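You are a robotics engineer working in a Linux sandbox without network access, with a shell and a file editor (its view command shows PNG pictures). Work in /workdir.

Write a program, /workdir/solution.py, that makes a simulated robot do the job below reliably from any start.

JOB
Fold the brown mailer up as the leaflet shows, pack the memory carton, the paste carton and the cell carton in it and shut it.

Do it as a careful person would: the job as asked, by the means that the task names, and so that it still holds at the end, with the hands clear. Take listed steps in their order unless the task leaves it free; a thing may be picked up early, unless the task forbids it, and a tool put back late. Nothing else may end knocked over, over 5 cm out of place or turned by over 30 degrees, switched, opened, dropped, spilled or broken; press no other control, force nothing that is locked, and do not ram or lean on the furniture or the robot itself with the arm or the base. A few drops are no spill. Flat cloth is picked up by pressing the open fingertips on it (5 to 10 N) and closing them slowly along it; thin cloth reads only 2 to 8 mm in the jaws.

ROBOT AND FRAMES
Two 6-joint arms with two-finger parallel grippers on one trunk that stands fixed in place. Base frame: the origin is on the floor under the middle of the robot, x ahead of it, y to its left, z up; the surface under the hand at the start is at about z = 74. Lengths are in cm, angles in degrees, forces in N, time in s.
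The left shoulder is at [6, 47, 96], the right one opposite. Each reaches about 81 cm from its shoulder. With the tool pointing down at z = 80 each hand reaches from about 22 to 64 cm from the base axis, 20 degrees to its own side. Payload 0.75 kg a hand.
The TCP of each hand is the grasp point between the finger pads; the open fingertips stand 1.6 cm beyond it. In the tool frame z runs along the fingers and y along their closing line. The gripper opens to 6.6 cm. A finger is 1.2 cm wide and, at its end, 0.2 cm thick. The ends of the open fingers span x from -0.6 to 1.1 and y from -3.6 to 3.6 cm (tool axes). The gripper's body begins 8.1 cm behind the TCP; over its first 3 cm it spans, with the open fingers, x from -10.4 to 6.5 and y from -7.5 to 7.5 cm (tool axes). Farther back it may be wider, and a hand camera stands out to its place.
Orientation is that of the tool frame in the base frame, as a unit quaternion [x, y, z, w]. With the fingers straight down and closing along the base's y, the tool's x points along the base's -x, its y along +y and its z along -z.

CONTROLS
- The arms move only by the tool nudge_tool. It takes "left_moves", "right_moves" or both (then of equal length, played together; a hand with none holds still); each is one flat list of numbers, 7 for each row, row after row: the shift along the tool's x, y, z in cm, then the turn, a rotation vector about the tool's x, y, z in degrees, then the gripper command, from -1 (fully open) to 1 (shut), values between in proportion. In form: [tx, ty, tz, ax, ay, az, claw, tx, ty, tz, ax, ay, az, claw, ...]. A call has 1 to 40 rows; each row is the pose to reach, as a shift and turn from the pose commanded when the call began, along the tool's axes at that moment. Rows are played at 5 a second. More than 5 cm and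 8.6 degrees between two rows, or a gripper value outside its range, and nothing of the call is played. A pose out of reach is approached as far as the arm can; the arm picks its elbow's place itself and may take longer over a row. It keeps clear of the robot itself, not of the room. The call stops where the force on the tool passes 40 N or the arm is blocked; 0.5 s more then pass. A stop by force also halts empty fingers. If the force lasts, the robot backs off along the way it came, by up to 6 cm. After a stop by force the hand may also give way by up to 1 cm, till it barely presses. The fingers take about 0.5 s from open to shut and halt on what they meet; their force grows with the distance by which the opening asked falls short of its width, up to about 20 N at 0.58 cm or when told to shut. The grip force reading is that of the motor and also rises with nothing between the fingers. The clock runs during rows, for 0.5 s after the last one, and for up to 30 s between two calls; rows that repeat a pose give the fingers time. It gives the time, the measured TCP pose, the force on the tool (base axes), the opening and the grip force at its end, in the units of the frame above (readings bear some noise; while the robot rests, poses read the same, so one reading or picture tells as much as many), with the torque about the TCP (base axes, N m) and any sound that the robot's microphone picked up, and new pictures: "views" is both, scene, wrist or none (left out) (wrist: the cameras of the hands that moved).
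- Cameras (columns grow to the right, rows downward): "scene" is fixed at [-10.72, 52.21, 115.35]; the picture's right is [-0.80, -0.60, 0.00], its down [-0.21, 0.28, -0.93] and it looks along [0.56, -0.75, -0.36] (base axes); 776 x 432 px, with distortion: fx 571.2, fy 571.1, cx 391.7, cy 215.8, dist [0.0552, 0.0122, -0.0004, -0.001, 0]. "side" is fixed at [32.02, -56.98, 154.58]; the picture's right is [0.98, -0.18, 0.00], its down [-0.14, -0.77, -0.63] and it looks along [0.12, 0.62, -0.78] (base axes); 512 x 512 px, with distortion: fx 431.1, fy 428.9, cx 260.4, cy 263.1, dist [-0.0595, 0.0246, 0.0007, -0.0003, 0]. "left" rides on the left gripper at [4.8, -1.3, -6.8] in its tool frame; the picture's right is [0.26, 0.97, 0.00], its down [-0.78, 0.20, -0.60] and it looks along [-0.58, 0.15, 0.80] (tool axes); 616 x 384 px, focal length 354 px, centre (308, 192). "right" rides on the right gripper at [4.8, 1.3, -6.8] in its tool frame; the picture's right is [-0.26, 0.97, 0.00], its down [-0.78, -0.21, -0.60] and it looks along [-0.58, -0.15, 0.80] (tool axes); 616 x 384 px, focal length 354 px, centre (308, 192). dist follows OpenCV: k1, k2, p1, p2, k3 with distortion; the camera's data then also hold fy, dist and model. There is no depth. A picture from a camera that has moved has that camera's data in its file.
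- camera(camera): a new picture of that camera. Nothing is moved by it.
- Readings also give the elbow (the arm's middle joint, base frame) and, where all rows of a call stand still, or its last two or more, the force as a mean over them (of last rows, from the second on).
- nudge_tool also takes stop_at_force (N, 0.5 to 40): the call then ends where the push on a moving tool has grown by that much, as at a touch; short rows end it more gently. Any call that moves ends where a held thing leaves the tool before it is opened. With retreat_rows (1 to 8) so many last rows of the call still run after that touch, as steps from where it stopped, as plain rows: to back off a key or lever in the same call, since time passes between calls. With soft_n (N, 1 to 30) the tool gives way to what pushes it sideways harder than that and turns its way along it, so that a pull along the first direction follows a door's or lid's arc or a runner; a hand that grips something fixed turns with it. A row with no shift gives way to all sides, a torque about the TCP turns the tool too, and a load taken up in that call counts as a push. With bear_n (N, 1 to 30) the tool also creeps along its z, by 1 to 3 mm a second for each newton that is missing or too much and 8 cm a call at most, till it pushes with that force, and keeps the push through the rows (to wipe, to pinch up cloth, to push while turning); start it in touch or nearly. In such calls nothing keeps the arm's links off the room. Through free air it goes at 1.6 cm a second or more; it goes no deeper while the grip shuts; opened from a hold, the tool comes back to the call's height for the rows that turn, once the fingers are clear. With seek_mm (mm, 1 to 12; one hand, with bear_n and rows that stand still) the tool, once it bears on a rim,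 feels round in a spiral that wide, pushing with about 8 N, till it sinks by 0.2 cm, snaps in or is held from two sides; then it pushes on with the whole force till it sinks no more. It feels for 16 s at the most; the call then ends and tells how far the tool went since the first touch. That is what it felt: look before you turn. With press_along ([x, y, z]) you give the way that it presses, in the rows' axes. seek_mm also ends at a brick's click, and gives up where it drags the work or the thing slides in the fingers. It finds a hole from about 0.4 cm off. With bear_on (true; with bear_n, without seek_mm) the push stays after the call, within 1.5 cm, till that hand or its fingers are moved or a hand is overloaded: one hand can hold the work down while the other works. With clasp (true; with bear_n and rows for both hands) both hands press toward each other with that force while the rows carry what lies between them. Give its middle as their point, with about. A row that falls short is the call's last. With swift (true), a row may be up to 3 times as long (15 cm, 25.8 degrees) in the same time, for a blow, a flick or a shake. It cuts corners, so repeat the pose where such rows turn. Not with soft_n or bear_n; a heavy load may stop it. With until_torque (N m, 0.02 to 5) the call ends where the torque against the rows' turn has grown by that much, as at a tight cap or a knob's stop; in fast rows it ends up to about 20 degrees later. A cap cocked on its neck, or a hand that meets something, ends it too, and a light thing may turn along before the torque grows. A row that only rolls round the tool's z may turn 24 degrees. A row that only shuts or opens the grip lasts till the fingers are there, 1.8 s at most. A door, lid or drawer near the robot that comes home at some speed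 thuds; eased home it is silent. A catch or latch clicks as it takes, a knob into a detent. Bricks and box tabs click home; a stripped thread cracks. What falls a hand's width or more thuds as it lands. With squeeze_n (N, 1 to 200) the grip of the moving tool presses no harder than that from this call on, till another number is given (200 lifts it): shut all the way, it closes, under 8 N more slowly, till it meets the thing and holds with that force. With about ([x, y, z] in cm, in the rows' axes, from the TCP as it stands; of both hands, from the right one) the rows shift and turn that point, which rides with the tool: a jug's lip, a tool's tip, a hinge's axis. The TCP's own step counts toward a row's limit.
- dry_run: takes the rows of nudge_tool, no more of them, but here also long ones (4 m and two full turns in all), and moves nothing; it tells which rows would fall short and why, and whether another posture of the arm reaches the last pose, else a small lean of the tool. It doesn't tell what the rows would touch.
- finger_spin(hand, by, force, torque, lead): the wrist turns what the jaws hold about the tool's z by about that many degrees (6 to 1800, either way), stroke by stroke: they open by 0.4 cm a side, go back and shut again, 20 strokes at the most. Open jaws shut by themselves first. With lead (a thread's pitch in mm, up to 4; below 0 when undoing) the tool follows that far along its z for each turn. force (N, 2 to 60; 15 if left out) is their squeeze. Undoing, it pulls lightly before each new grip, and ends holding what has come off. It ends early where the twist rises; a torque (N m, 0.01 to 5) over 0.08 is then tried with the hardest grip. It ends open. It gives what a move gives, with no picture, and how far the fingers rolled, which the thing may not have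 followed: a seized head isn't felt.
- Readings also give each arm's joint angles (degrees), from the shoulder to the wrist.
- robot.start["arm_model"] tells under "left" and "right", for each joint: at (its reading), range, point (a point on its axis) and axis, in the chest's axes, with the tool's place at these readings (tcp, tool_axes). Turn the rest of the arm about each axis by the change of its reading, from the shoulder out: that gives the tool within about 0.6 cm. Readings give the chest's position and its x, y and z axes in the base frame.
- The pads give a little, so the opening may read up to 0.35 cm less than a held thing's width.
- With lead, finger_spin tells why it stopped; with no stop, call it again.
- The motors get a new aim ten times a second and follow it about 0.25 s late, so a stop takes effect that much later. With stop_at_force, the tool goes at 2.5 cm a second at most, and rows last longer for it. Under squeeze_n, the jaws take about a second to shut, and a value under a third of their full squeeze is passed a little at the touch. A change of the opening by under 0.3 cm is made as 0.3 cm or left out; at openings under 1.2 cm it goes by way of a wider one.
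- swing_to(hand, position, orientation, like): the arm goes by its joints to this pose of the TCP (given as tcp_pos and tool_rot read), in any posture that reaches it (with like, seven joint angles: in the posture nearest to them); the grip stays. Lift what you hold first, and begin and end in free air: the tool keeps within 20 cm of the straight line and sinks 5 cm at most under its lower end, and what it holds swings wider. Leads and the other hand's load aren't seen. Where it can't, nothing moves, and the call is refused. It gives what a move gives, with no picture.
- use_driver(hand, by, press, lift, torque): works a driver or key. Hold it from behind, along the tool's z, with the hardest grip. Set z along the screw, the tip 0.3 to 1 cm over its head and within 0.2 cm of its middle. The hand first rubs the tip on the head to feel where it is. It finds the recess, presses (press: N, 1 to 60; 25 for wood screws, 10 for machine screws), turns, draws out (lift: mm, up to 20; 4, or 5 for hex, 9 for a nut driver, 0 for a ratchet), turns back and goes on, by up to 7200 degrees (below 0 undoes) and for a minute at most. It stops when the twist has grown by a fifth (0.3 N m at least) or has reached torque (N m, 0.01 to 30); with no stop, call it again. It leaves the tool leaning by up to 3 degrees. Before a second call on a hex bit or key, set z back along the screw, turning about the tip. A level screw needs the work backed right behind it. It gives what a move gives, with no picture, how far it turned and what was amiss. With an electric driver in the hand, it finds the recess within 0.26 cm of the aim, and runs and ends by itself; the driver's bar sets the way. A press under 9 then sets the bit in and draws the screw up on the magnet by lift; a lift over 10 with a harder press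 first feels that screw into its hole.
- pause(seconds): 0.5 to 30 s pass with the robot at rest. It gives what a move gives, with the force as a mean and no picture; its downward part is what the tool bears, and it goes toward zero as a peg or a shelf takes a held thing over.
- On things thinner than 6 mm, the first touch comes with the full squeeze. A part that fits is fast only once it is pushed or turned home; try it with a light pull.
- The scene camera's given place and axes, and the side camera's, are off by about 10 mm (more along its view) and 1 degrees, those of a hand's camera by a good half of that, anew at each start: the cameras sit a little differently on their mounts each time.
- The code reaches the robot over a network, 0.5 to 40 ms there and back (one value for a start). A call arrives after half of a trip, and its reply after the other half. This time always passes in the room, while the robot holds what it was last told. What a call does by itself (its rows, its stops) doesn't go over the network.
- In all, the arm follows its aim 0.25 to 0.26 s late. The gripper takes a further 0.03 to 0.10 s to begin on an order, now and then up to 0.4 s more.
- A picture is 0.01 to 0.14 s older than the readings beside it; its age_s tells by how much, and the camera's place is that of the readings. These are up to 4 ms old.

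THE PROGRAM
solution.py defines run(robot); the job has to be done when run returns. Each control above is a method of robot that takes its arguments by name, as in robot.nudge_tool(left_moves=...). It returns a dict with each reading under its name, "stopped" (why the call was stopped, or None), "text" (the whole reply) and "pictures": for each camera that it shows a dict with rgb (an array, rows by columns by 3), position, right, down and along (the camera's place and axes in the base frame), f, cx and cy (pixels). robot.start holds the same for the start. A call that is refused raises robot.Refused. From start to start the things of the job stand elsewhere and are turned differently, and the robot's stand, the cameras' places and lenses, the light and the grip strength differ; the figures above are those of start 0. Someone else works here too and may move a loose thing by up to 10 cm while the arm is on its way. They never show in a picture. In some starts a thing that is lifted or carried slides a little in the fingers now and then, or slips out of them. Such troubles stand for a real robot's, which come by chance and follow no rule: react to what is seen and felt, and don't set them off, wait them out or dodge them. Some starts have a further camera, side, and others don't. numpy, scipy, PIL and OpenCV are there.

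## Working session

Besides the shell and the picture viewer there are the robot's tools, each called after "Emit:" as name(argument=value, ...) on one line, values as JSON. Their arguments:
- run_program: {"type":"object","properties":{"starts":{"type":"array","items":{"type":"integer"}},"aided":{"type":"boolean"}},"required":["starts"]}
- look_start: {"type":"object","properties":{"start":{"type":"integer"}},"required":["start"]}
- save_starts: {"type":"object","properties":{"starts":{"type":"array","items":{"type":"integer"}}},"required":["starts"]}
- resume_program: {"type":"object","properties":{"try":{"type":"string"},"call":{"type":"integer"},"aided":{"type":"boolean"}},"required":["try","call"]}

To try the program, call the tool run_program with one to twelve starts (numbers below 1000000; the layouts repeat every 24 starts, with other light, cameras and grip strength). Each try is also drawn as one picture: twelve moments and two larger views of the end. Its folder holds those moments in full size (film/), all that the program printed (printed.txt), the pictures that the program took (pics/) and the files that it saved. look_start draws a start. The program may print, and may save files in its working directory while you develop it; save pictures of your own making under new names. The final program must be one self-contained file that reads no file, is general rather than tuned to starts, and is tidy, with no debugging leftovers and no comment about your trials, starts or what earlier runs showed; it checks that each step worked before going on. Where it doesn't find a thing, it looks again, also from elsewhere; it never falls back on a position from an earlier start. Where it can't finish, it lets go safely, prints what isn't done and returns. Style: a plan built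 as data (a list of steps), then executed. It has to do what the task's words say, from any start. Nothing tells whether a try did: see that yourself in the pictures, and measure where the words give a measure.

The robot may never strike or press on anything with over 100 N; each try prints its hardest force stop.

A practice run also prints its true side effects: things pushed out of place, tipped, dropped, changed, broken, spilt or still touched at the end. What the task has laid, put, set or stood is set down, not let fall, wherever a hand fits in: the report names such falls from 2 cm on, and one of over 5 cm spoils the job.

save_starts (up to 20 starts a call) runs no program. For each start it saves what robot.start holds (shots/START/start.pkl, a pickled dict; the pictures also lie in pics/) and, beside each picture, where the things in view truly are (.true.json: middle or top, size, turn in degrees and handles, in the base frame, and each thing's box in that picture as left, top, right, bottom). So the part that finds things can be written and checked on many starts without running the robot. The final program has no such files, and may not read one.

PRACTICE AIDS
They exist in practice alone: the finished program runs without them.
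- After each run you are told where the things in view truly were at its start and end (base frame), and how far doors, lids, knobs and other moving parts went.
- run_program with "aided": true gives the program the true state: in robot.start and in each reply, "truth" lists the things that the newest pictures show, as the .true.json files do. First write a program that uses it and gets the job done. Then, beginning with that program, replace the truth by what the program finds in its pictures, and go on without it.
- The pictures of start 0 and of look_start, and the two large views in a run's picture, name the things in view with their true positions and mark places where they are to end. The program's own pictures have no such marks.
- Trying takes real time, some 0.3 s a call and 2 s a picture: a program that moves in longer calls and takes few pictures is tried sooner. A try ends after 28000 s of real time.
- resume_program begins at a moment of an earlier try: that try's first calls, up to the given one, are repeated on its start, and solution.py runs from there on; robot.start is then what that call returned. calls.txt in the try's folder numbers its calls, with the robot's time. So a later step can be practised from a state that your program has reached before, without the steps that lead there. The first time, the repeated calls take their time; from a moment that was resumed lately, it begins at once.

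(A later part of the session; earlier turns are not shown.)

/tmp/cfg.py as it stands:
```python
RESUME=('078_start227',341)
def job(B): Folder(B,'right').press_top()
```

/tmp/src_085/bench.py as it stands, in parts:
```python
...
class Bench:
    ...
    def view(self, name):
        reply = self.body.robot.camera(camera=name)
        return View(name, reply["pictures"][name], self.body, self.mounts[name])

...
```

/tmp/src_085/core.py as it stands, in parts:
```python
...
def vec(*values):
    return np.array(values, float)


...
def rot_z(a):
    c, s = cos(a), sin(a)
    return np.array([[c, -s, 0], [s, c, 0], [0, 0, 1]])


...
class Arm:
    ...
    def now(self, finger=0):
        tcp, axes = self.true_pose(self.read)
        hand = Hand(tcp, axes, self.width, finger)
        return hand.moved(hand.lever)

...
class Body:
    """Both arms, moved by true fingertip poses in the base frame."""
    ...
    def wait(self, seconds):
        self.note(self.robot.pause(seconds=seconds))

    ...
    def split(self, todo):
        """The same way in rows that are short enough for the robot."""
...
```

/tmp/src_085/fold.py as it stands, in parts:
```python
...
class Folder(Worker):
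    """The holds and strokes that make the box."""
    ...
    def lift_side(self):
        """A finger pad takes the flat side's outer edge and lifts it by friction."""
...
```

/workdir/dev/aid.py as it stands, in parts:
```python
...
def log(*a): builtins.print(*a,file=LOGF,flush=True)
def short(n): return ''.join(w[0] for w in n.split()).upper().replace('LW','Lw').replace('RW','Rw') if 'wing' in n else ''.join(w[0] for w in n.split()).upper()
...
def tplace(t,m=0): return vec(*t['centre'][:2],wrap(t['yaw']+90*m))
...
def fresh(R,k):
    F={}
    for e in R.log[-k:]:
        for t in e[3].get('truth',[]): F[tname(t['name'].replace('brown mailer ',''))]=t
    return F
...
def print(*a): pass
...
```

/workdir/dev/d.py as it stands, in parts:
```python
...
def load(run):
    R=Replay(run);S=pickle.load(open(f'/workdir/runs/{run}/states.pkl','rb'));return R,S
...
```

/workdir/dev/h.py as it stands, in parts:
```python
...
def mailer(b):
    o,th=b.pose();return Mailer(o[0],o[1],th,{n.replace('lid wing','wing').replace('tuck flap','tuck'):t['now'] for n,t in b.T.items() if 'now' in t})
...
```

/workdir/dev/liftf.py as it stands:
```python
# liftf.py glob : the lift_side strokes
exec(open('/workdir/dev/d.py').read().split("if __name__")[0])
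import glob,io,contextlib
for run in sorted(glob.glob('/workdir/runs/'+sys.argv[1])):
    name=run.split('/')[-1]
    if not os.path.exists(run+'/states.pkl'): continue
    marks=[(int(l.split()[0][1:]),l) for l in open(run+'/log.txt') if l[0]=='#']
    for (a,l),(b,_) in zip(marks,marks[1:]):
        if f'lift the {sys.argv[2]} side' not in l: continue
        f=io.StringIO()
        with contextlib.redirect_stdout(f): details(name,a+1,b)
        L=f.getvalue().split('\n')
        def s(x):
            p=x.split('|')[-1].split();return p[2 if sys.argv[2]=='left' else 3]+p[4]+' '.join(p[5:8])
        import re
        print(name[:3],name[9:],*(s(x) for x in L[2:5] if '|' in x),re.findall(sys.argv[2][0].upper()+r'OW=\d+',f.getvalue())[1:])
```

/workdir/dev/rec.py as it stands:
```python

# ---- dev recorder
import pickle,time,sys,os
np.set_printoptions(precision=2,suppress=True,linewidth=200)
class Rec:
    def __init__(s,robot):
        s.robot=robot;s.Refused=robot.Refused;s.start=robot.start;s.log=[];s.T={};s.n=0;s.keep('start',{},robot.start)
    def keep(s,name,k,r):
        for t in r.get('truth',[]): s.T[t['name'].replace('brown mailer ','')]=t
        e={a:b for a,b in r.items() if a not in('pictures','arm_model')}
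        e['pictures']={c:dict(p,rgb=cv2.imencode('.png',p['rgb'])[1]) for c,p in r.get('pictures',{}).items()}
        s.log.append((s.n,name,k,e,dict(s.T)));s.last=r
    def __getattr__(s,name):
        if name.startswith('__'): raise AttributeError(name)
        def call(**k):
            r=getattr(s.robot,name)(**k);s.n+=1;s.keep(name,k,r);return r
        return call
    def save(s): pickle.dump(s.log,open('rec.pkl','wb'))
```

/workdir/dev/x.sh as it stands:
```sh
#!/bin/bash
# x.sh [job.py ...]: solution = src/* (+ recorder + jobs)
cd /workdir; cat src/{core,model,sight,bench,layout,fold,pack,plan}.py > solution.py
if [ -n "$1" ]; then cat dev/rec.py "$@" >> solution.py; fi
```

View /tmp/m.png

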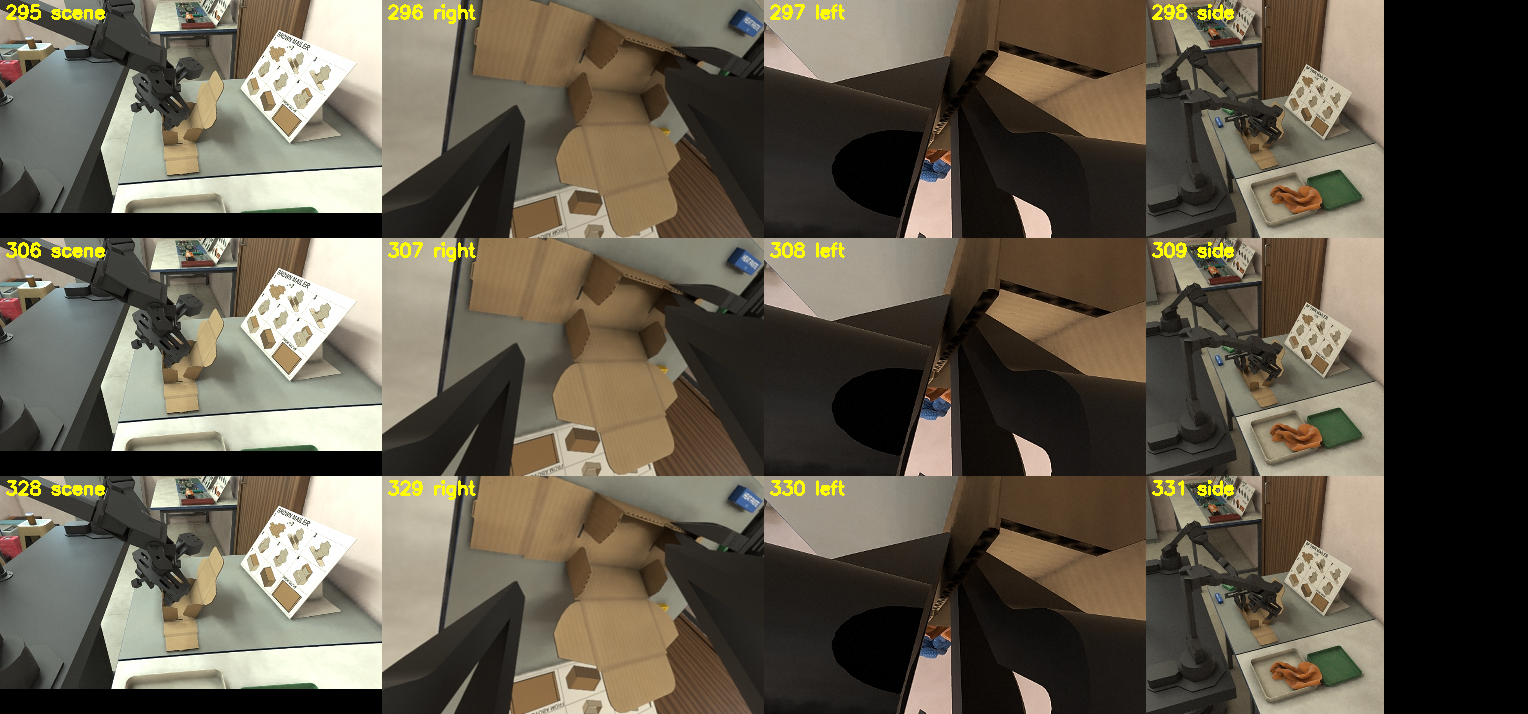

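```bash
cd /workdir && export OMP_NUM_THREADS=1; sed -i 's/^import glob,io,contextlib/import glob,io,contextlib,os/' dev/liftf.py; timeout 500 python3 dev/liftf.py '07[5678]*' right 2>&1 | tr -d ' ' | sed 's/\]\[/] [/g' | cut -c1-170; echo 'UPTO="pack the cartons"' > /tmp/cfg.py; dev/x.sh /tmp/cfg.py dev/aid.py
```

```text
075192[-2.4,-23.1,0.0]F[1,0,5] [-2.8,-21.6,0.0]F[-5,-9,3] [-2.9,-12.0,11.2]F[-7,-5,0] ['ROW=31']
075193[-2.7,-23.0,0.0]F[-1,-1,9] [-2.8,-21.7,0.1]F[-5,-8,4] [-3.0,-12.0,11.2]F[-9,-5,-1] ['ROW=31']
075195[-2.9,-22.9,-0.0]F[-5,-1,6] [-2.8,-21.7,0.1]F[-3,-8,3] [-2.9,-12.0,11.1]F[-9,-6,0] ['ROW=31']
075196[-2.6,-23.0,0.1]F[2,1,4] [-2.7,-21.5,0.0]F[-5,-9,3] [-2.8,-11.9,11.3]F[-8,-6,0] ['ROW=32']
075197[-2.8,-23.1,-0.0]F[-2,-1,3] [-2.8,-21.6,0.1]F[-4,-8,3] [-3.0,-12.1,11.3]F[-7,-6,0] ['ROW=30']
075198[-2.8,-23.1,0.0]F[-5,-2,8] [-2.9,-21.5,0.1]F[0,-8,3] [-3.1,-11.9,11.3]F[-9,-5,0] ['ROW=31']
075200[-2.8,-23.0,0.1]F[-2,2,3] [-2.9,-21.5,0.1]F[-4,-8,2] [-2.8,-12.0,11.5]F[-8,-6,-1] ['ROW=31']
075202[-2.7,-23.0,0.0]F[1,0,5] [-2.7,-21.5,0.0]F[-4,-8,2] [-2.6,-11.9,11.3]F[-8,-4,1] ['ROW=31']
075206[-2.7,-23.0,-0.0]F[2,0,6] [-2.7,-21.6,0.0]F[-6,-9,3] [-2.9,-11.9,11.3]F[-8,-5,0] ['ROW=30']
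075209[-2.3,-23.1,0.0]F[-1,-1,4] [-2.4,-21.7,0.1]F[-7,-10,4] [-2.8,-11.9,11.4]F[-7,-6,0] ['ROW=31']
076201[-2.9,-22.9,-0.1]F[2,1,4] [-2.9,-21.6,0.1]F[-1,-8,1] [-2.8,-11.9,11.4]F[-6,-5,1] ['ROW=29']
076203[-2.4,-23.1,0.0]F[1,0,4] [-2.5,-21.6,0.2]F[-4,-8,1] [-2.6,-11.9,11.4]F[-7,-5,0] []
076203[-2.8,-23.1,-0.1]F[-1,-2,6] [-2.8,-20.9,0.1]F[0,-1,1] [-2.5,-11.8,11.2]F[-7,-5,1] ['ROW=26']
076204[-2.6,-23.1,0.0]F[0,0,3] [-2.6,-21.6,0.0]F[-5,-8,3] [-2.9,-12.0,11.1]F[-8,-5,-1] ['ROW=29']
076205[-2.7,-23.0,0.1]F[3,0,5] [-2.7,-21.7,0.1]F[-1,-7,3] [-2.9,-12.0,11.3]F[-7,-5,0] ['ROW=30']
076207[-2.8,-23.1,0.0]F[1,-1,4] [-3.0,-21.6,0.1]F[-2,-9,3] [-2.9,-11.9,11.3]F[-9,-5,0] ['ROW=31']
076210[-2.5,-23.2,0.0]F[-1,-1,4] [-2.4,-21.8,0.1]F[0,-8,0] [-2.6,-11.9,11.3]F[-8,-6,-1] ['ROW=30']
076211[-2.7,-23.1,-0.0]F[0,-2,4] [-2.8,-21.5,0.1]F[-4,-8,2] [-2.8,-12.0,11.3]F[-7,-4,0] ['ROW=28']
078227[-2.6,-23.1,0.1]F[1,1,4] [-2.7,-21.6,0.1]F[-6,-8,4] [-2.8,-11.9,11.5]F[-6,-5,0] []
078227[-2.7,-23.1,0.1]F[0,0,4] [-2.9,-20.9,0.2]F[-4,-3,2] [-2.7,-12.0,11.2]F[-7,-5,0] ['ROW=25']
078237[-2.7,-23.0,-0.0]F[1,1,3] [-2.7,-21.7,0.1]F[-3,-8,2] [-3.0,-12.0,11.2]F[-7,-5,1] ['ROW=29']
078240[-2.8,-23.1,0.0]F[-1,-1,8] [-2.9,-21.7,0.1]F[-5,-10,4] [-3.0,-12.0,11.4]F[-7,-6,-1] ['ROW=30']
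078245[-2.6,-23.0,-0.0]F[0,-1,8] [-2.7,-21.5,0.0]F[-7,-8,4] [-2.9,-11.9,11.2]F[-7,-4,-1] ['ROW=30']
078250[-3.0,-23.0,-0.0]F[-4,0,5] [-2.9,-21.6,0.0]F[-7,-8,4] [-3.1,-12.0,11.2]F[-7,-4,-2] ['ROW=31']
078251[-2.5,-23.0,0.1]F[1,1,4] [-2.6,-21.6,0.1]F[-5,-10,3] [-2.6,-11.9,11.3]F[-5,-3,1] ['ROW=31']
078255[-2.9,-23.0,-0.1]F[3,0,4] [-2.9,-21.5,0.1]F[-1,-7,2] [-3.1,-11.9,11.3]F[-9,-5,0] ['ROW=31']
078261[-2.5,-23.1,0.1]F[2,0,4] [-2.7,-21.7,-0.0]F[-3,-9,3] [-2.8,-12.0,11.2]F[-7,-6,0] ['ROW=31']
```

Emit:
run_program(starts=[304,296,294], aided=true)

```text
start 304: the program ran to its end; ended at 702 s after 372 calls; force stops 0; side effects: wj mailer front is still touched; picture: runs/086_start304/film.png
truly, at the start (base frame, cm): brown mailer middle [45.2, -9.4, 74.1], turned 149.0 degrees; memory carton middle [37.0, 24.3, 74.8], turned -66.0 degrees; brown mailer inside top [45.0, -9.7, 74.3], turned 149.0 degrees; paste carton middle [32.1, 13.5, 74.9], turned 53.0 degrees; cell carton middle [57.6, 15.1, 74.8], turned 92.0 degrees; brown mailer right back ear middle [31.8, -10.7, 74.1], turned to 0.0 degrees (shut 90.0, open 0.0); brown mailer right lid wing middle [28.1, -18.2, 74.1], turned to 0.0 degrees (shut 90.0, open 0.0); brown mailer right front ear middle [40.3, 3.2, 74.1], turned to -0.0 degrees (shut 90.0, open 0.0); brown mailer right wall top middle [32.0, -1.3, 74.1], turned to -0.0 degrees (shut 90.0, open 0.0); brown mailer right outer wall middle [35.0, -3.1, 74.1], turned to -0.0 degrees (shut 90.0, open 0.0); brown mailer right inner wall middle [29.1, 0.5, 74.1], turned to -0.0 degrees (shut 90.0, open 0.0); brown mailer back wall middle [40.9, -16.5, 74.1], turned to -0.0 degrees (shut 90.0, open 0.0); brown mailer lid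 middle [36.6, -23.4, 74.1], turned to -0.0 degrees (shut 90.0, open 0.0); brown mailer tuck flap middle [32.6, -30.0, 74.1], turned to 0.0 degrees (shut 90.0, open 0.0); brown mailer front wall middle [49.5, -2.3, 74.1], turned to 0.0 degrees (shut 90.0, open 0.0); brown mailer left lid wing middle [45.2, -28.6, 74.1], turned to 0.0 degrees (shut 90.0, open 0.0)
truly, at the end (base frame, cm): brown mailer middle [41.6, -10.4, 74.2], turned -90.0 degrees; memory carton middle [37.0, 24.3, 74.8], turned -66.0 degrees; brown mailer inside top [42.0, -10.4, 74.4], turned -90.0 degrees; paste carton middle [28.1, 13.5, 74.9], turned 72.0 degrees; cell carton middle [57.6, 15.1, 74.8], turned 92.0 degrees; brown mailer front wall middle [36.3, -10.4, 77.3], turned to 89.2 degrees (shut 90.0, open 0.0); brown mailer right wall top middle [41.5, -18.9, 80.5], turned to 94.4 degrees (shut 90.0, open 0.0); brown mailer right inner wall middle [41.5, -18.5, 77.4], turned to 84.9 degrees (shut 90.0, open 0.0); brown mailer right outer wall middle [41.5, -19.2, 77.4], turned to 89.6 degrees (shut 90.0, open 0.0); brown mailer right back ear middle [44.5, -18.9, 77.3], turned to 89.4 degrees (shut 90.0, open 0.0); brown mailer back wall middle [46.7, -10.4, 77.4], turned to 89.4 degrees (shut 90.0, open 0.0); brown mailer lid middle [46.8, -10.4, 85.6], turned to -1.1 degrees (shut 90.0, open 0.0); brown mailer left inner wall middle [41.5, -2.2, 77.4], turned to 84.4 degrees (shut 90.0, open 0.0); brown mailer left wall top middle [41.5, -1.8, 80.5], turned to 94.9 degrees (shut 90.0, open 0.0); brown mailer right lid wing middle [46.8, -20.4, 85.5], turned to 0.6 degrees (shut 90.0, open 0.0); brown mailer left outer wall middle [41.5, -1.5, 77.4], turned to 89.6 degrees (shut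 90.0, open 0.0)
truly, parts that move: brown mailer right back ear turns from 90 (shut) to 0 (open) degrees: 0 at the start, -21.4 to 151.9 on the way, 89.4 at the end; brown mailer right lid wing turns from 90 (shut) to 0 (open) degrees: 0 at the start, 0 to 1.5 on the way, 0.6 at the end; brown mailer right front ear turns from 90 (shut) to 0 (open) degrees: -0 at the start, -13 to 157.7 on the way, 89.4 at the end; brown mailer right wall top turns from 90 (shut) to 0 (open) degrees: -0 at the start, -0 to 95.5 on the way, 94.4 at the end; brown mailer right outer wall turns from 90 (shut) to 0 (open) degrees: -0 at the start, -0 to 90.4 on the way, 89.6 at the end; brown mailer right inner wall turns from 90 (shut) to 0 (open) degrees: -0 at the start, -0 to 112.9 on the way, 84.9 at the end; brown mailer back wall turns from 90 (shut) to 0 (open) degrees: -0 at the start, -0 to 92.7 on the way, 89.4 at the end; brown mailer lid turns from 90 (shut) to 0 (open) degrees: -0 at the start, -1.4 to 11.1 on the way, -1.1 at the end
END

start 296: the program ran to its end; ended at 723 s after 373 calls; force stops 0; side effects: wj mailer front is still touched; picture: runs/086_start296/film.png
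truly, at the start (base frame, cm): brown mailer middle [37.8, -13.6, 74.1], turned -85.0 degrees; memory carton middle [38.1, 17.9, 74.8], turned 6.0 degrees; brown mailer inside top [38.2, -13.5, 74.3], turned -85.0 degrees; paste carton middle [49.8, 16.1, 74.9], turned -78.0 degrees; cell carton middle [64.2, 16.3, 74.8], turned 175.0 degrees; brown mailer front wall middle [29.6, -14.3, 74.1], turned to 0.0 degrees (shut 90.0, open 0.0); brown mailer left front ear middle [28.8, -3.6, 74.1], turned to -0.0 degrees (shut 90.0, open 0.0); brown mailer left outer wall middle [36.8, -1.6, 74.1], turned to -0.0 degrees (shut 90.0, open 0.0); brown mailer left wall top middle [36.5, 1.9, 74.1], turned to -0.0 degrees (shut 90.0, open 0.0); brown mailer back wall middle [46.1, -12.8, 74.1], turned to -0.0 degrees (shut 90.0, open 0.0); brown mailer left back ear middle [45.0, -2.1, 74.1], turned to 0.0 degrees (shut 90.0, open 0.0); brown mailer right front ear middle [30.7, -25.0, 74.1], turned to -0.0 degrees (shut 90.0, open 0.0); brown mailer left inner wall middle [36.2, 5.2, 74.1], turned to -0.0 degrees (shut 90.0, open 0.0); brown mailer right outer wall middle [38.9, -25.5, 74.1], turned to -0.0 degrees (shut 90.0, open 0.0); brown mailer right back ear middle [46.9, -23.6, 74.1], turned to 0.0 degrees (shut 90.0, open 0.0); brown mailer right wall top middle [39.2, -29.0, 74.1], turned to 0.0 degrees (shut 90.0, open 0.0)
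truly, at the end (base frame, cm): brown mailer middle [40.6, -10.3, 74.2], turned -88.0 degrees; memory carton middle [37.7, 23.1, 74.8], turned 6.0 degrees; brown mailer inside top [41.0, -10.3, 74.3], turned -88.0 degrees; paste carton middle [54.5, 17.3, 74.9], turned -78.0 degrees; cell carton middle [64.2, 16.3, 74.8], turned 175.0 degrees; brown mailer front wall middle [35.4, -10.5, 77.3], turned to 89.4 degrees (shut 90.0, open 0.0); brown mailer right front ear middle [37.9, -18.9, 77.2], turned to 89.4 degrees (shut 90.0, open 0.0); brown mailer right wall top middle [40.8, -18.9, 80.5], turned to 89.5 degrees (shut 90.0, open 0.0); brown mailer right inner wall middle [40.8, -18.5, 77.4], turned to 89.8 degrees (shut 90.0, open 0.0); brown mailer right outer wall middle [40.8, -19.2, 77.3], turned to 89.6 degrees (shut 90.0, open 0.0); brown mailer right back ear middle [43.7, -18.8, 77.2], turned to 89.4 degrees (shut 90.0, open 0.0); brown mailer back wall middle [45.8, -10.2, 77.3], turned to 89.4 degrees (shut 90.0, open 0.0); brown mailer lid middle [45.9, -10.2, 85.5], turned to -0.7 degrees (shut 90.0, open 0.0); brown mailer left inner wall middle [40.3, -2.2, 77.3], turned to 84.4 degrees (shut 90.0, open 0.0); brown mailer right lid wing middle [46.1, -20.2, 85.5], turned to 0.9 degrees (shut 90.0, open 0.0); brown mailer left wall top middle [40.3, -1.8, 80.4], turned to 94.9 degrees (shut 90.0, open 0.0)
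truly, parts that move: brown mailer front wall turns from 90 (shut) to 0 (open) degrees: 0 at the start, 0 to 140.2 on the way, 89.4 at the end; brown mailer left front ear turns from 90 (shut) to 0 (open) degrees: -0 at the start, -7.6 to 166 on the way, 89.4 at the end; brown mailer left outer wall turns from 90 (shut) to 0 (open) degrees: -0 at the start, -0.2 to 90.4 on the way, 89.6 at the end; brown mailer left wall top turns from 90 (shut) to 0 (open) degrees: -0 at the start, -0 to 98.4 on the way, 94.9 at the end; brown mailer back wall turns from 90 (shut) to 0 (open) degrees: -0 at the start, -0 to 92.7 on the way, 89.4 at the end; brown mailer left back ear turns from 90 (shut) to 0 (open) degrees: 0 at the start, -20.1 to 149.1 on the way, 89.4 at the end; brown mailer right front ear turns from 90 (shut) to 0 (open) degrees: -0 at the start, -8.7 to 156.4 on the way, 89.4 at the end; brown mailer left inner wall turns from 90 (shut) to 0 (open) degrees: -0 at the start, -0.1 to 111.2 on the way, 84.4 at the end
END

start 294: the program ran to its end; ended at 718 s after 374 calls; force stops 0; side effects: wj mailer front is still touched; picture: runs/086_start294/film.png
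truly, at the start (base frame, cm): brown mailer middle [37.9, -13.4, 74.1], turned -108.0 degrees; memory carton middle [40.0, 20.3, 74.8], turned 137.0 degrees; brown mailer inside top [38.3, -13.5, 74.3], turned -108.0 degrees; paste carton middle [57.8, 10.0, 74.9], turned 21.0 degrees; cell carton middle [49.0, 12.3, 74.8], turned 95.0 degrees; brown mailer front wall middle [30.1, -10.8, 74.1], turned to 0.0 degrees (shut 90.0, open 0.0); brown mailer left front ear middle [33.5, -0.6, 74.1], turned to -0.0 degrees (shut 90.0, open 0.0); brown mailer left inner wall middle [43.8, 4.6, 74.1], turned to -0.0 degrees (shut 90.0, open 0.0); brown mailer right front ear middle [26.9, -21.1, 74.1], turned to -0.0 degrees (shut 90.0, open 0.0); brown mailer left wall top middle [42.7, 1.4, 74.1], turned to -0.0 degrees (shut 90.0, open 0.0); brown mailer left outer wall middle [41.6, -1.9, 74.1], turned to -0.0 degrees (shut 90.0, open 0.0); brown mailer right outer wall middle [34.2, -24.8, 74.1], turned to -0.0 degrees (shut 90.0, open 0.0); brown mailer right wall top middle [33.2, -28.1, 74.1], turned to 0.0 degrees (shut 90.0, open 0.0); brown mailer back wall middle [45.8, -15.9, 74.1], turned to -0.0 degrees (shut 90.0, open 0.0); brown mailer right inner wall middle [32.1, -31.3, 74.1], turned to 0.0 degrees (shut 90.0, open 0.0); brown mailer right back ear middle [42.4, -26.1, 74.1], turned to 0.0 degrees (shut 90.0, open 0.0)
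truly, at the end (base frame, cm): brown mailer middle [41.3, -10.3, 74.2], turned -85.0 degrees; memory carton middle [39.5, 23.3, 74.8], turned 157.0 degrees; brown mailer inside top [41.7, -10.2, 74.3], turned -85.0 degrees; paste carton middle [57.8, 10.0, 74.9], turned 21.0 degrees; cell carton middle [54.8, 17.5, 74.8], turned 94.0 degrees; brown mailer front wall middle [36.1, -10.7, 77.3], turned to 89.2 degrees (shut 90.0, open 0.0); brown mailer right wall top middle [41.9, -18.8, 80.5], turned to 93.7 degrees (shut 90.0, open 0.0); brown mailer right inner wall middle [41.9, -18.4, 77.4], turned to 85.6 degrees (shut 90.0, open 0.0); brown mailer right outer wall middle [42.0, -19.1, 77.4], turned to 89.6 degrees (shut 90.0, open 0.0); brown mailer right back ear middle [44.9, -18.5, 77.2], turned to 89.4 degrees (shut 90.0, open 0.0); brown mailer back wall middle [46.5, -9.8, 77.4], turned to 89.5 degrees (shut 90.0, open 0.0); brown mailer lid middle [46.5, -9.8, 85.5], turned to -0.2 degrees (shut 90.0, open 0.0); brown mailer right lid wing middle [47.2, -19.8, 85.5], turned to 1.3 degrees (shut 90.0, open 0.0); brown mailer left inner wall middle [40.6, -2.1, 77.4], turned to 84.4 degrees (shut 90.0, open 0.0); brown mailer left wall top middle [40.6, -1.8, 80.5], turned to 94.9 degrees (shut 90.0, open 0.0); brown mailer left outer wall middle [40.6, -1.4, 77.4], turned to 89.6 degrees (shut 90.0, open 0.0)
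truly, parts that move: brown mailer front wall turns from 90 (shut) to 0 (open) degrees: 0 at the start, 0 to 138.8 on the way, 89.2 at the end; brown mailer left front ear turns from 90 (shut) to 0 (open) degrees: -0 at the start, -5.6 to 162.4 on the way, 89.4 at the end; brown mailer left inner wall turns from 90 (shut) to 0 (open) degrees: -0 at the start, -0.1 to 113.8 on the way, 84.4 at the end; brown mailer right front ear turns from 90 (shut) to 0 (open) degrees: -0 at the start, -5.8 to 158.3 on the way, 89.4 at the end; brown mailer left wall top turns from 90 (shut) to 0 (open) degrees: -0 at the start, -0 to 98.2 on the way, 94.9 at the end; brown mailer left outer wall turns from 90 (shut) to 0 (open) degrees: -0 at the start, -0.2 to 90.4 on the way, 89.6 at the end; brown mailer right outer wall turns from 90 (shut) to 0 (open) degrees: -0 at the start, -0 to 90.4 on the way, 89.6 at the end; brown mailer right wall top turns from 90 (shut) to 0 (open) degrees: 0 at the start, 0 to 95.7 on the way, 93.7 at the end
END
```

```bash
cd /workdir && export OMP_NUM_THREADS=1; for r in 086_start304 086_start296 086_start294 076_start203 078_start227; do echo $r; grep -A1 "lift the .* side" runs/$r/log.txt | grep -v "^--" | cut -c1-150; done; timeout 300 python3 dev/liftf.py '086*' right | tr -d ' ' | sed 's/\]\[/] [/g';  timeout 400 python3 dev/liftf.py '0[78][68]*' left 2>&1 | tr -d ' ' | sed 's/\]\[/] [/g' | cut -c1-170; grep -n "EDGE_Y\b" src/model.py | head; sed -n 1,75p src/model.py
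```

```text
086_start304
#274 lift the right side
  #285 t540 cpu5.3 M[41.7,-10.1,-1.0] e[-0.5,0.3,0.8] ROW=31 
#334 lift the left side
  #345 t654 cpu2.9 M[41.7,-10.5,-1.0] e[-0.4,0.4,0.6] LOW=?(32) RIW=85(+5) 
086_start296
#275 lift the right side
  #286 t554 cpu3.5 M[40.9,-10.1,1.0] e[0.3,-0.1,0.4] ROW=31 
#335 lift the left side
  #346 t674 cpu2.9 M[40.9,-10.5,1.0] e[0.2,-0.2,-0.2] LOW=?(31) 
086_start294
#276 lift the right side
  #287 t554 cpu5.2 M[41.4,-10.0,4.0] e[-0.1,-0.3,-0.2] ROW=?(33) RIW=3 
#336 lift the left side
  #347 t669 cpu2.4 M[41.4,-10.3,4.0] e[-0.1,-0.5,0.4] LOW=?(33) LIW=4(-4) 
076_start203
#356 lift the right side
  #367 t699 cpu2.8 M[42.3,-8.6,-5.0] e[-0.5,-0.3,0.2] ROW=?(5) 
#367 lift the right side
  #378 t717 cpu5.4 M[42.3,-8.6,-5.0] e[-0.5,-0.3,0.0] ROW=26(+9) RIW=8(-8) 
#430 lift the left side
  #441 t826 cpu3.5 M[41.5,-10.0,0.0] e[-0.4,-0.2,0.4] BW=89 LOW=?(31) RWT=79(+11) RIW=100(-10) 
078_start227
#292 lift the right side
  #303 t585 cpu4.2 M[41.6,-8.7,-2.0] e[-0.4,0.0,0.1] ROW=?(5) 
#303 lift the right side
  #314 t604 cpu3.0 M[41.6,-8.7,-2.0] e[-0.4,0.0,-0.1] ROW=25(+9) RIW=8(-8) 
#363 lift the left side
  #374 t720 cpu3.3 M[41.5,-9.3,-3.0] e[-0.3,0.1,0.3] LOW=?(32) RWT=77(+13) RIW=102(-12) 
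086294[-2.9,-23.0,0.0]F[-3,-2,9] [-2.7,-21.7,0.1]F[-2,-8,4] [-3.0,-11.9,11.3]F[-8,-4,0] ['ROW=30']
086296[-2.5,-23.0,0.1]F[0,0,10] [-2.4,-21.7,0.1]F[-7,-10,9] [-2.8,-12.1,11.3]F[-9,-5,-1] ['ROW=31']
086304[-2.3,-22.9,0.0]F[-1,-1,7] [-2.3,-21.7,0.1]F[-5,-10,4] [-2.7,-12.1,11.3]F[-9,-6,0] ['ROW=31']
076201[-2.5,23.1,0.0]F[-3,5,10] [-2.3,21.5,0.1]F[-6,12,3] [-2.7,11.9,11.0]F[-9,12,-1] []
076203[-3.0,23.0,-0.1]F[2,-1,4] [-3.2,21.6,0.1]F[-6,11,4] [-3.2,12.0,11.2]F[-9,12,1] []
076204[-2.2,23.2,0.1]F[3,-1,10] [-2.3,21.7,0.2]F[-1,9,4] [-2.7,12.0,11.1]F[-8,11,-1] []
076205[-2.2,23.1,-0.1]F[2,-1,4] [-2.5,21.6,-0.1]F[-8,13,2] [-3.0,12.0,11.0]F[-10,13,0] []
076207[-2.4,23.1,-0.2]F[0,0,4] [-2.6,21.7,-0.0]F[-7,13,2] [-3.1,11.9,11.0]F[-9,11,-1] []
076210[-2.4,23.3,-0.3]F[-1,1,4] [-2.6,21.6,-0.0]F[-6,12,2] [-3.2,12.0,11.0]F[-10,11,-1] []
076211[-2.4,23.1,0.1]F[-2,3,9] [-2.5,21.6,0.2]F[-5,11,3] [-2.9,12.0,11.2]F[-9,10,0] []
078227[-2.8,23.2,-0.2]F[0,0,3] [-3.4,21.5,-0.1]F[-7,11,2] [-3.2,12.0,11.1]F[-6,6,1] []
078237[-2.8,23.3,-0.1]F[0,1,3] [-3.0,21.6,0.0]F[-2,8,1] [-3.1,12.0,11.2]F[-10,10,1] []
078240[-2.1,23.2,0.1]F[2,-2,7] [-2.5,21.6,0.2]F[-8,12,2] [-2.9,11.9,11.2]F[-11,11,0] []
078245[-2.6,23.1,-0.0]F[-2,2,6] [-2.6,21.7,0.0]F[-3,10,2] [-2.9,12.0,11.1]F[-7,12,1] []
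078250[-2.5,23.2,-0.0]F[2,-2,4] [-2.7,21.8,0.0]F[-5,11,3] [-3.0,12.0,11.1]F[-7,11,0] []
078251[-2.7,23.0,-0.2]F[2,-1,3] [-3.0,21.5,0.0]F[-6,12,3] [-3.1,11.9,11.1]F[-9,11,0] []
078255[-2.3,23.3,-0.2]F[-1,1,5] [-2.7,21.7,-0.1]F[-5,11,1] [-3.0,12.2,11.0]F[-4,6,2] []
078261[-2.4,23.3,-0.2]F[0,1,4] [-2.6,21.5,-0.0]F[-6,11,2] [-3.1,11.9,11.1]F[-9,10,-1] []
086294[-2.4,23.0,0.1]F[-1,2,8] [-2.5,21.5,0.1]F[-2,10,2] [-2.8,12.0,11.1]F[-7,10,0] []
086296[-2.3,22.9,0.2]F[-3,3,9] [-2.4,21.4,0.3]F[-5,12,3] [-2.8,12.0,11.2]F[-8,12,0] []
086304[-2.7,23.1,0.0]F[-1,3,8] [-2.9,21.5,0.1]F[-4,9,1] [-3.1,11.9,11.2]F[-10,12,0] []
10:TOP_Y, INNER_Y, EDGE_Y = 15.13, 15.82, 21.8


# ---------------------------------------------------------------- the things
# The mailer's frame lies on the table under the middle of its floor: x points to the
# lid, y to the left. All outlines are those of the flat blank.

CARD = 0.3
WALL_X, WALL_HEIGHT, LID_LENGTH = 5.15, 6.3, 9.94
SIDE_Y, EAR_Y, WING_Y = 8.82, 8.5, 7.71
TOP_Y, INNER_Y, EDGE_Y = 15.13, 15.82, 21.8


def mirrored(half):
    return half + [(x, -y) for x, y in half[::-1]]


class Face:
    """A flat convex piece of a thing, with points spread along its edges and over it."""

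    def __init__(self, outline, thickness, spacing):
        corners = np.array(outline, float)
        sides = np.roll(corners, -1, 0) - corners
        lengths = np.linalg.norm(sides, axis=1)
        normals = sides[:, ::-1] * (1, -1) / lengths[:, None]
        self.normals = normals * np.sign(((corners - corners.mean(0)) * normals).sum(1))[:, None]
        self.limits = (corners * self.normals).sum(1)
        self.thickness = thickness
        self.corners = np.c_[corners, np.full(len(corners), thickness / 2)]
        self.rim, self.outward = np.array([
            ((*corner + side * along / length, thickness / 2), (*normal, 0))
            for corner, side, length, normal in zip(corners, sides, lengths, self.normals) if length > 0.9
            for along in np.linspace(0.3, length - 0.3, max(2, int(length / spacing)))]).swapaxes(0, 1)
        grid = corners.mean(0) + np.mgrid[-4:5, -4:5].reshape(2, -1).T * 4 * spacing
        grid = grid[self.holds(grid, -0.2)]
        self.spread = np.c_[grid, np.full(len(grid), thickness / 2)]

    def holds(self, points, margin=0.0):
        return (points[:, :2] @ self.normals.T <= self.limits + margin).all(1)


class Thing:
    """Something made of faces. `place` is x, y, turn, lift, pitch and roll."""
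    halo = np.zeros((0, 3))

    def __init__(self, name, place):
        self.name = name
        self.place = np.r_[place, np.zeros(6 - len(place))].astype(float)

    @property
    def origin(self):
        return vec(self.place[0], self.place[1], TABLE + self.place[3])

    @property
    def axes(self):
        return rot_z(self.place[2]) @ rot_y(self.place[4]) @ rot_x(self.place[5])

    def point(self, *own):
        return self.origin + self.axes @ own

    def at(self, *place):
        """A likeness of the thing at another place."""
        other = copy(self)
        Thing.__init__(other, self.name, place)
        return other

    def gather(self, kind):
        """The faces' corners, rim or spread points in the base frame."""
        return np.vstack([getattr(self.faces[name], kind) @ axes.T + shift
                          for name, (axes, shift) in self.frames().items()])

    def pierce(self, eye, points):
        """For rays from the eye through the points: how far along them (1 at the
        point) the first face lies, and that face's normal."""
        first, normal = np.full(len(points), np.inf), np.zeros((len(points), 3))
        for name, (axes, shift) in self.frames().items():
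```

```bash
cd /workdir && python3 - <<'E'
import glob,json,numpy as np
for run in ('085_start304','086_start304'):
    run='runs/'+run
    L=[l.split() for l in open(run+'/calls.txt') if l[0].isdigit()]
    calls=[(int(l[0]),l[1]) for l in L if 'camera' in l]
    fs=[f for f in sorted(glob.glob(run+'/pics/*.png')) if not f.split('/')[-1].startswith('000')]
    print(run,[int(l[0]) for l in L if 'swing_to' in l])
    for (c,t),f in zip(calls,fs):
        if f.endswith('right.png') and 130<c<340:
            d=json.load(open(f[:-4]+'.json'));print(f" {c}:{np.round(d['position'],2).tolist()}".replace(', ',','),end='')
    print()
E
sed -n 327,458p src/core.py; sed -n 48,135p src/bench.py
```

```text
runs/085_start304 [1, 2]
 131:[28.89,-18.25,88.67] 140:[33.58,-36.9,98.82] 149:[33.53,-36.94,98.83] 161:[33.48,-37.0,98.84] 173:[33.53,-36.97,98.92] 184:[33.64,-36.99,99.21] 194:[33.61,-37.11,99.05] 201:[37.54,-22.41,87.63] 209:[33.5,-36.93,98.97] 218:[33.46,-36.97,99.0] 228:[33.51,-36.95,98.89] 234:[35.41,-22.98,91.02] 240:[36.01,-22.77,82.03] 251:[36.01,-22.81,82.05] 262:[36.01,-22.85,82.05] 274:[33.55,-36.96,99.04] 285:[33.54,-36.95,98.92] 296:[33.56,-37.12,98.94] 307:[33.63,-36.86,99.06] 318:[33.67,-36.8,98.9] 329:[33.6,-36.98,98.91] 336:[33.66,-36.97,99.07]
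runs/086_start304 [1, 2]
 136:[33.49,-36.94,98.98] 148:[33.45,-36.8,98.98] 160:[33.46,-37.12,98.85] 171:[33.61,-37.13,99.16] 181:[33.67,-36.97,98.82] 191:[33.61,-36.94,98.85] 197:[34.25,-20.36,91.0] 206:[33.53,-36.99,98.84] 210:[34.68,-22.43,91.01] 216:[35.38,-22.29,81.89] 227:[35.44,-22.34,81.94] 238:[35.44,-22.38,81.93] 250:[33.69,-37.01,99.13] 261:[33.47,-37.07,98.88] 272:[33.54,-36.99,98.79] 283:[33.52,-37.01,98.82] 293:[33.6,-37.08,98.92] 310:[33.5,-36.99,98.98] 320:[33.59,-36.98,98.93] 326:[34.82,-22.06,90.85] 332:[35.25,-22.02,81.94]
class Body:
    """Both arms, moved by true fingertip poses in the base frame."""

    def __init__(self, robot):
        self.robot = robot
        self.reply = robot.start
        self.arms = {side: Arm(side, robot.start) for side in SIDES}
        self.clicked = self.carrying = False

    def __getitem__(self, side):
        return self.arms[side]

    def note(self, reply):
        self.reply = reply
        for arm in self.arms.values():
            arm.take(reply)
        self.clicked |= "click" in reply["text"]

    def wait(self, seconds):
        self.note(self.robot.pause(seconds=seconds))

    def choose(self, side, poses, *choices, room=lambda hands: 1):
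        """The first values among the choices with which `poses` comes easily to the arm.
        `room` rates the poses' distance from other things as Arm.ease does the joints'."""
        best = (-np.inf, None)
        for ranks in product(*(range(len(values)) for values in choices)):
            values, handicap = [options[rank] for options, rank in zip(choices, ranks)], 0.04 * sum(ranks)
            if 1 - handicap > best[0]:
                ease = self[side].ease(hands := poses(*values))
                if ease > 0 and (ease := min(ease, room(hands))) > 0 and ease - handicap > best[0]:
                    best = (ease - handicap, values)
        if best[1] is None:
            raise Unreachable(f"the {side} arm can't reach {hands[-1].tip.round(1)}")
        return best[1]

    def move(self, step=3.0, turn=7.0, dwell=0, squeeze=None, **ways):
        """Leads each hand named through its list of poses, in step with the other."""
        ways = {side: way if isinstance(way, list) else [way] for side, way in ways.items()}
        rows = {side: [self[side].goal] for side in ways}
        for k in range(max(map(len, ways.values()))):
            legs = {side: (rows[side][-1], way[min(k, len(way) - 1)]) for side, way in ways.items()}
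            count = max(max(np.linalg.norm(b.tip - a.by_finger(b.finger).tip) / step,
                            np.linalg.norm(turn_between(a.axes, b.axes)) / turn,
                            np.linalg.norm(b.push - a.push) / 5, 1) for a, b in legs.values())
            count = int(np.ceil(count - 1e-6))
            for side, (a, b) in legs.items():
                rows[side] += [a.toward(b, (i + 1) / count) for i in range(count)]
        self.play({side: way[1:] + way[-1:] * dwell for side, way in rows.items()}, squeeze)

    def play(self, rows, squeeze=None):
        """Sends rows of hand poses. Where card merely slides in the fingers the
        robot stops and drops both hands' aims; they are then taken up again."""
        poses = {side: self[side].commands(way) for side, way in rows.items()}
        todo = [{side: (*poses[side][k], way[k]) for side, way in rows.items()}
                for k in range(len(next(iter(rows.values()))))]
        options, slides = {"squeeze_n": squeeze} if squeeze else {}, 0
        while todo:
            todo = self.split(todo)
            aims = {side: (*arm.command, arm.goal) for side, arm in self.arms.items()}
            try:
                self.send(todo[:40], options)
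                todo = todo[40:]
            except Stopped as stop:
                row, slides = re.search(r"row (\d+).*left the tool", str(stop)), slides + 1
                if row is None or slides > 3 or self.carrying:
                    raise
                todo = [{**aims, **step} for step in todo[max(int(row[1]) - 1, 0):]]

    def split(self, todo):
        """The same way in rows that are short enough for the robot."""
        last, plan = {side: arm.command for side, arm in self.arms.items()}, []
        for step in todo:
            legs = {side: (tcp - last[side][0], turn_between(last[side][1], axes))
                    for side, (tcp, axes, _) in step.items()}
            count = 1 + int(max(max(np.linalg.norm(shift) / 4.9, np.linalg.norm(turn) / 8.5)
                                for shift, turn in legs.values()))
            plan += [{side: (last[side][0] + shift * part, last[side][1] @ rot(turn * part), step[side][2])
                      for side, (shift, turn) in legs.items()} for part in np.arange(1, count + 1) / count]
            last = step
        return plan

    def send(self, plan, options):
        call = dict(options)
        for side in plan[0]:
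            origin, frame = self[side].command
            call[side + "_moves"] = [
                float(value) for tcp, axes, hand in (row[side] for row in plan)
                for value in (*frame.T @ (tcp - origin), *turn_between(frame, axes), hand.claw)]
        try:
            self.note(self.robot.nudge_tool(**call))
        except self.robot.Refused as refusal:
            raise Failed(str(refusal)) from refusal
        for side, (tcp, axes, hand) in plan[-1].items():
            self[side].command, self[side].goal = (tcp, axes), hand
        stopped, shortfalls = self.reply["stopped"], re.findall(r"short by (\d+\.?\d*) cm", self.reply["text"])
        if stopped or max(map(float, shortfalls), default=0) > 1.5:
            for side in SIDES if stopped else plan[0]:
                self[side].restart(self[side].goal.shut or any(row[side][2].shut for row in plan if side in row))
                if not stopped:
                    self.anchor(side)
            raise Stopped(str(stopped or "a pose was out of reach"))
        for side in plan[0]:
            self[side].anchored &= not shortfalls

    def anchor(self, side):
        """Rows count from the robot's own command; this makes it exactly the one that is reckoned with here."""
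        arm, (tcp, axes) = self[side], self[side].command
        with suppress(self.robot.Refused):
            self.note(self.robot.swing_to(hand=side, position=tcp.tolist(), like=self.reply[side + "_joint angles"],
                                          orientation=Rotation.from_matrix(axes).as_quat().tolist()))
            arm.anchored = not self.reply["stopped"]

    def swing(self, dwell=0, **goals):
        """Takes each hand named through free air to its goal."""
        for side in goals:
            if not self[side].anchored:
                self.anchor(side)
        count = max(len(self[side].flight(self[side].goal, goal)) for side, goal in goals.items())
        rows = {side: self[side].flight(self[side].goal, goal, count) for side, goal in goals.items()}
        self.play({side: way + way[-1:] * dwell for side, way in rows.items()})


class Frame:
    """Axes in which poses are written. Mirrored axes turn the left hand's poses into the right hand's."""

    def __init__(self, origin, axes):
        self.origin, self.axes = origin, axes
        self.sign = int(np.sign(np.linalg.det(axes)))

    def __call__(self, tip, axes, width=0.0, finger=0, push=(0, 0, 0), shut=False):
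        return Hand(self.origin + self.axes @ tip, self.axes @ axes * (1, self.sign, 1),
                    width, finger * self.sign, self.axes @ push, shut)

    @property
    def folds(self):
        return self.mailer.folds

    def view(self, name):
        reply = self.body.robot.camera(camera=name)
        return View(name, reply["pictures"][name], self.body, self.mounts[name])

    def stand_by(self, *sides):
        self.body.swing(dwell=3, **{side: stand_by_pose(side) for side in sides})

    def step_aside(self, side):
        """Leaves the whole table to the other hand."""
        self.body.swing(**{side: frame_at((0, 0, 0), side)((36, 40, 24), aim(-90, 15, 140), OPEN)})

    def survey(self):
        """Pictures of the table from the fixed cameras and from several places with each hand."""
        views = []
        for tip, angles in SURVEY:
            tip = tip + self.viewpoints[0]
            self.body.swing(dwell=3, **{side: frame_at(WORK, side)(tip, aim(*angles), OPEN) for side in SIDES})
            views += [self.view(name) for name in (SIDES if views else self.mounts)]
        self.stand_by(*SIDES)
        return views + [self.view(side) for side in SIDES]

    def missing(self, thing):
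        """The trouble of a survey that doesn't show a thing. The next one is made from other places."""
        self.viewpoints.append(self.viewpoints.pop(0))
        return Failed(f"{thing} isn't in sight")

    def find_mounts(self, views):
        """Learns from the fingers in the pictures how each hand's camera sits."""
        self.gauges, self.blanks = [], []
        for side in SIDES:
            fingers = [FingerSighting(view) for view in views if view.arm is self.body[side]][1:4]
            unknowns = unknown(self.mounts[side], (0.5, 0.5, 0.8, 0.5, 0.5, 0.5), (3, 4, 5, 0, 1, 2), 0)
            adjust_from(0.6 * CUBE, fingers, unknowns, (1, 1, 0.6, 0.4, 0.25, 0.15, 0.1, 0.1))
            self.gauges += fingers
        for view in views:
            view.cover = view.robot_cover()

    def calibrate(self, views, reaches):
        """Fits the arms' and cameras' errors to pictures of the flat blank. True if all then agree."""
        blanks = self.blanks + [self.mailer.at(*self.mailer.place[:3])]
        sightings = [Sighting(view, blanks[-1], self.cartons.values()) for view in views]
        unknowns = [entry for blank in blanks for entry in unknown(blank.place, (9, 9, 20))]
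        for name, mount in self.mounts.items():
            unknowns += unknown(mount, (0.5,) * 5 + (0.8,) if name in SIDES else (1,) * 5 + (1.5,), expected=0)
        for arm in self.body.arms.values():
            unknowns += unknown(arm.offset, (0.7, 0.7, 0.7, 3, 3, 3), expected=0)
            unknowns += unknown(arm.shift, (0.7, 0.7, 0.2), expected=0)
        adjust(self.gauges + sightings, unknowns, reaches)
        for arm in self.body.arms.values():
            arm.goal = arm.now()
        self.mailer.place[:] = blanks[-1].place
        shares = [share([sighting]) for sighting in sightings if np.isfinite(sighting.strength).sum() > 10]
        sound = len(shares) > 6 and np.sort(shares)[2] >= 0.5
        if sound:
            self.gauges, self.blanks = self.gauges + sightings, blanks
        return sound

    def find_carton(self, name, views, centre=WORK, span=50):
        """Seeks a carton within `span` of a place: lying flat, on its side, or askew on something.
        True if its edges are there."""
        carton, steps = self.cartons[name], np.arange(-span, span, 1.5)
        xs, ys, flat = centre[0] + steps, centre[1] + steps, CARTONS[name]
        fits = [(0.5, carton.place.copy(), carton.size)]
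        carton.shape(flat)
        search(carton, views, xs[(xs > 18) & (xs < 80)], ys, np.arange(0, 180, 22.5))
        start, attitudes = carton.place.copy(), [(flat, (), 0), (flat[[0, 2, 1]], (), 0.1)]
        if (np.abs((carton.origin - self.mailer.origin) @ self.mailer.axes)[:2] < (9, 12)).all():
            attitudes.append((flat, (3, 30, 30), 0.05))
        for size, askew, doubt in attitudes:
            carton.shape(size)
            carton.place[:] = start
            seen = self.fit_carton(name, views, (0, 45, 90, 135), (40, 3, 3, *askew))
            if carton.gather("corners")[:, 2].min() > TABLE - 0.7:
                fits.append((seen - doubt, carton.place.copy(), size))
        seen, carton.place[:], size = max(fits, key=lambda fit: fit[0])
        carton.shape(size)
        return seen > 0.5

    def fit_carton(self, name, views, turns=(0,), spreads=(40, 3, 3), reaches=(2, 1.5, 1, 0.7, 0.5, 0.3)):
        """Fits a carton to the pictures, and gives the part of its outline that they show."""
        carton = self.cartons[name]
        others = [self.mailer] + [other for other in self.cartons.values() if other is not carton]
        sightings = [Sighting(view, carton, others) for view in views]
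```

```bash
cd /workdir && cat > /tmp/cfg.py <<'E'
RESUME=("086_start304",274)
def job(B):
    R=B.body.robot;F=Folder(B,'right');A=F.arm
    B.mailer.place[:3]=(41.3,-10.6,2.5)
    send=Body.send;n=[0]
    def show(tag):
        B.body.wait(0.5);v=[B.view(c) for c in ('right','scene')];T=fresh(R,2)
        m=R.T['brown mailer'];p=tplace(m,1);o=vec(*p[:2]+(-0.5,0.3),74);M=rot_z(p[2])
        log(tag,R.n,'M',p.round(2),m['centre'][2],m['tilt'],'tip',(M.T@(A.now(-1).tip-o)).round(2),'F',(M.T@A.force).round(),{short(k):t['now'] for k,t in T.items() if 'now' in t and k.startswith('right')})
    def fake(b,plan,opt):
        n[0]+=1
        if n[0]<=4:
            for side,(tcp,axes,hand) in plan[-1].items(): b[side].command,b[side].goal=(tcp,axes),hand
            if n[0]==4: show('at edge')
        elif n[0]==5:
            for a,c in ((0,2),(2,4),(4,7),(7,40)): send(b,plan[a:c],opt);show(f'arc{c}')
        else: send(b,plan,opt)
    Body.send=fake
    F.lift_side()
E
dev/x.sh /tmp/cfg.py dev/aid.py
```

```text
(no output)
```

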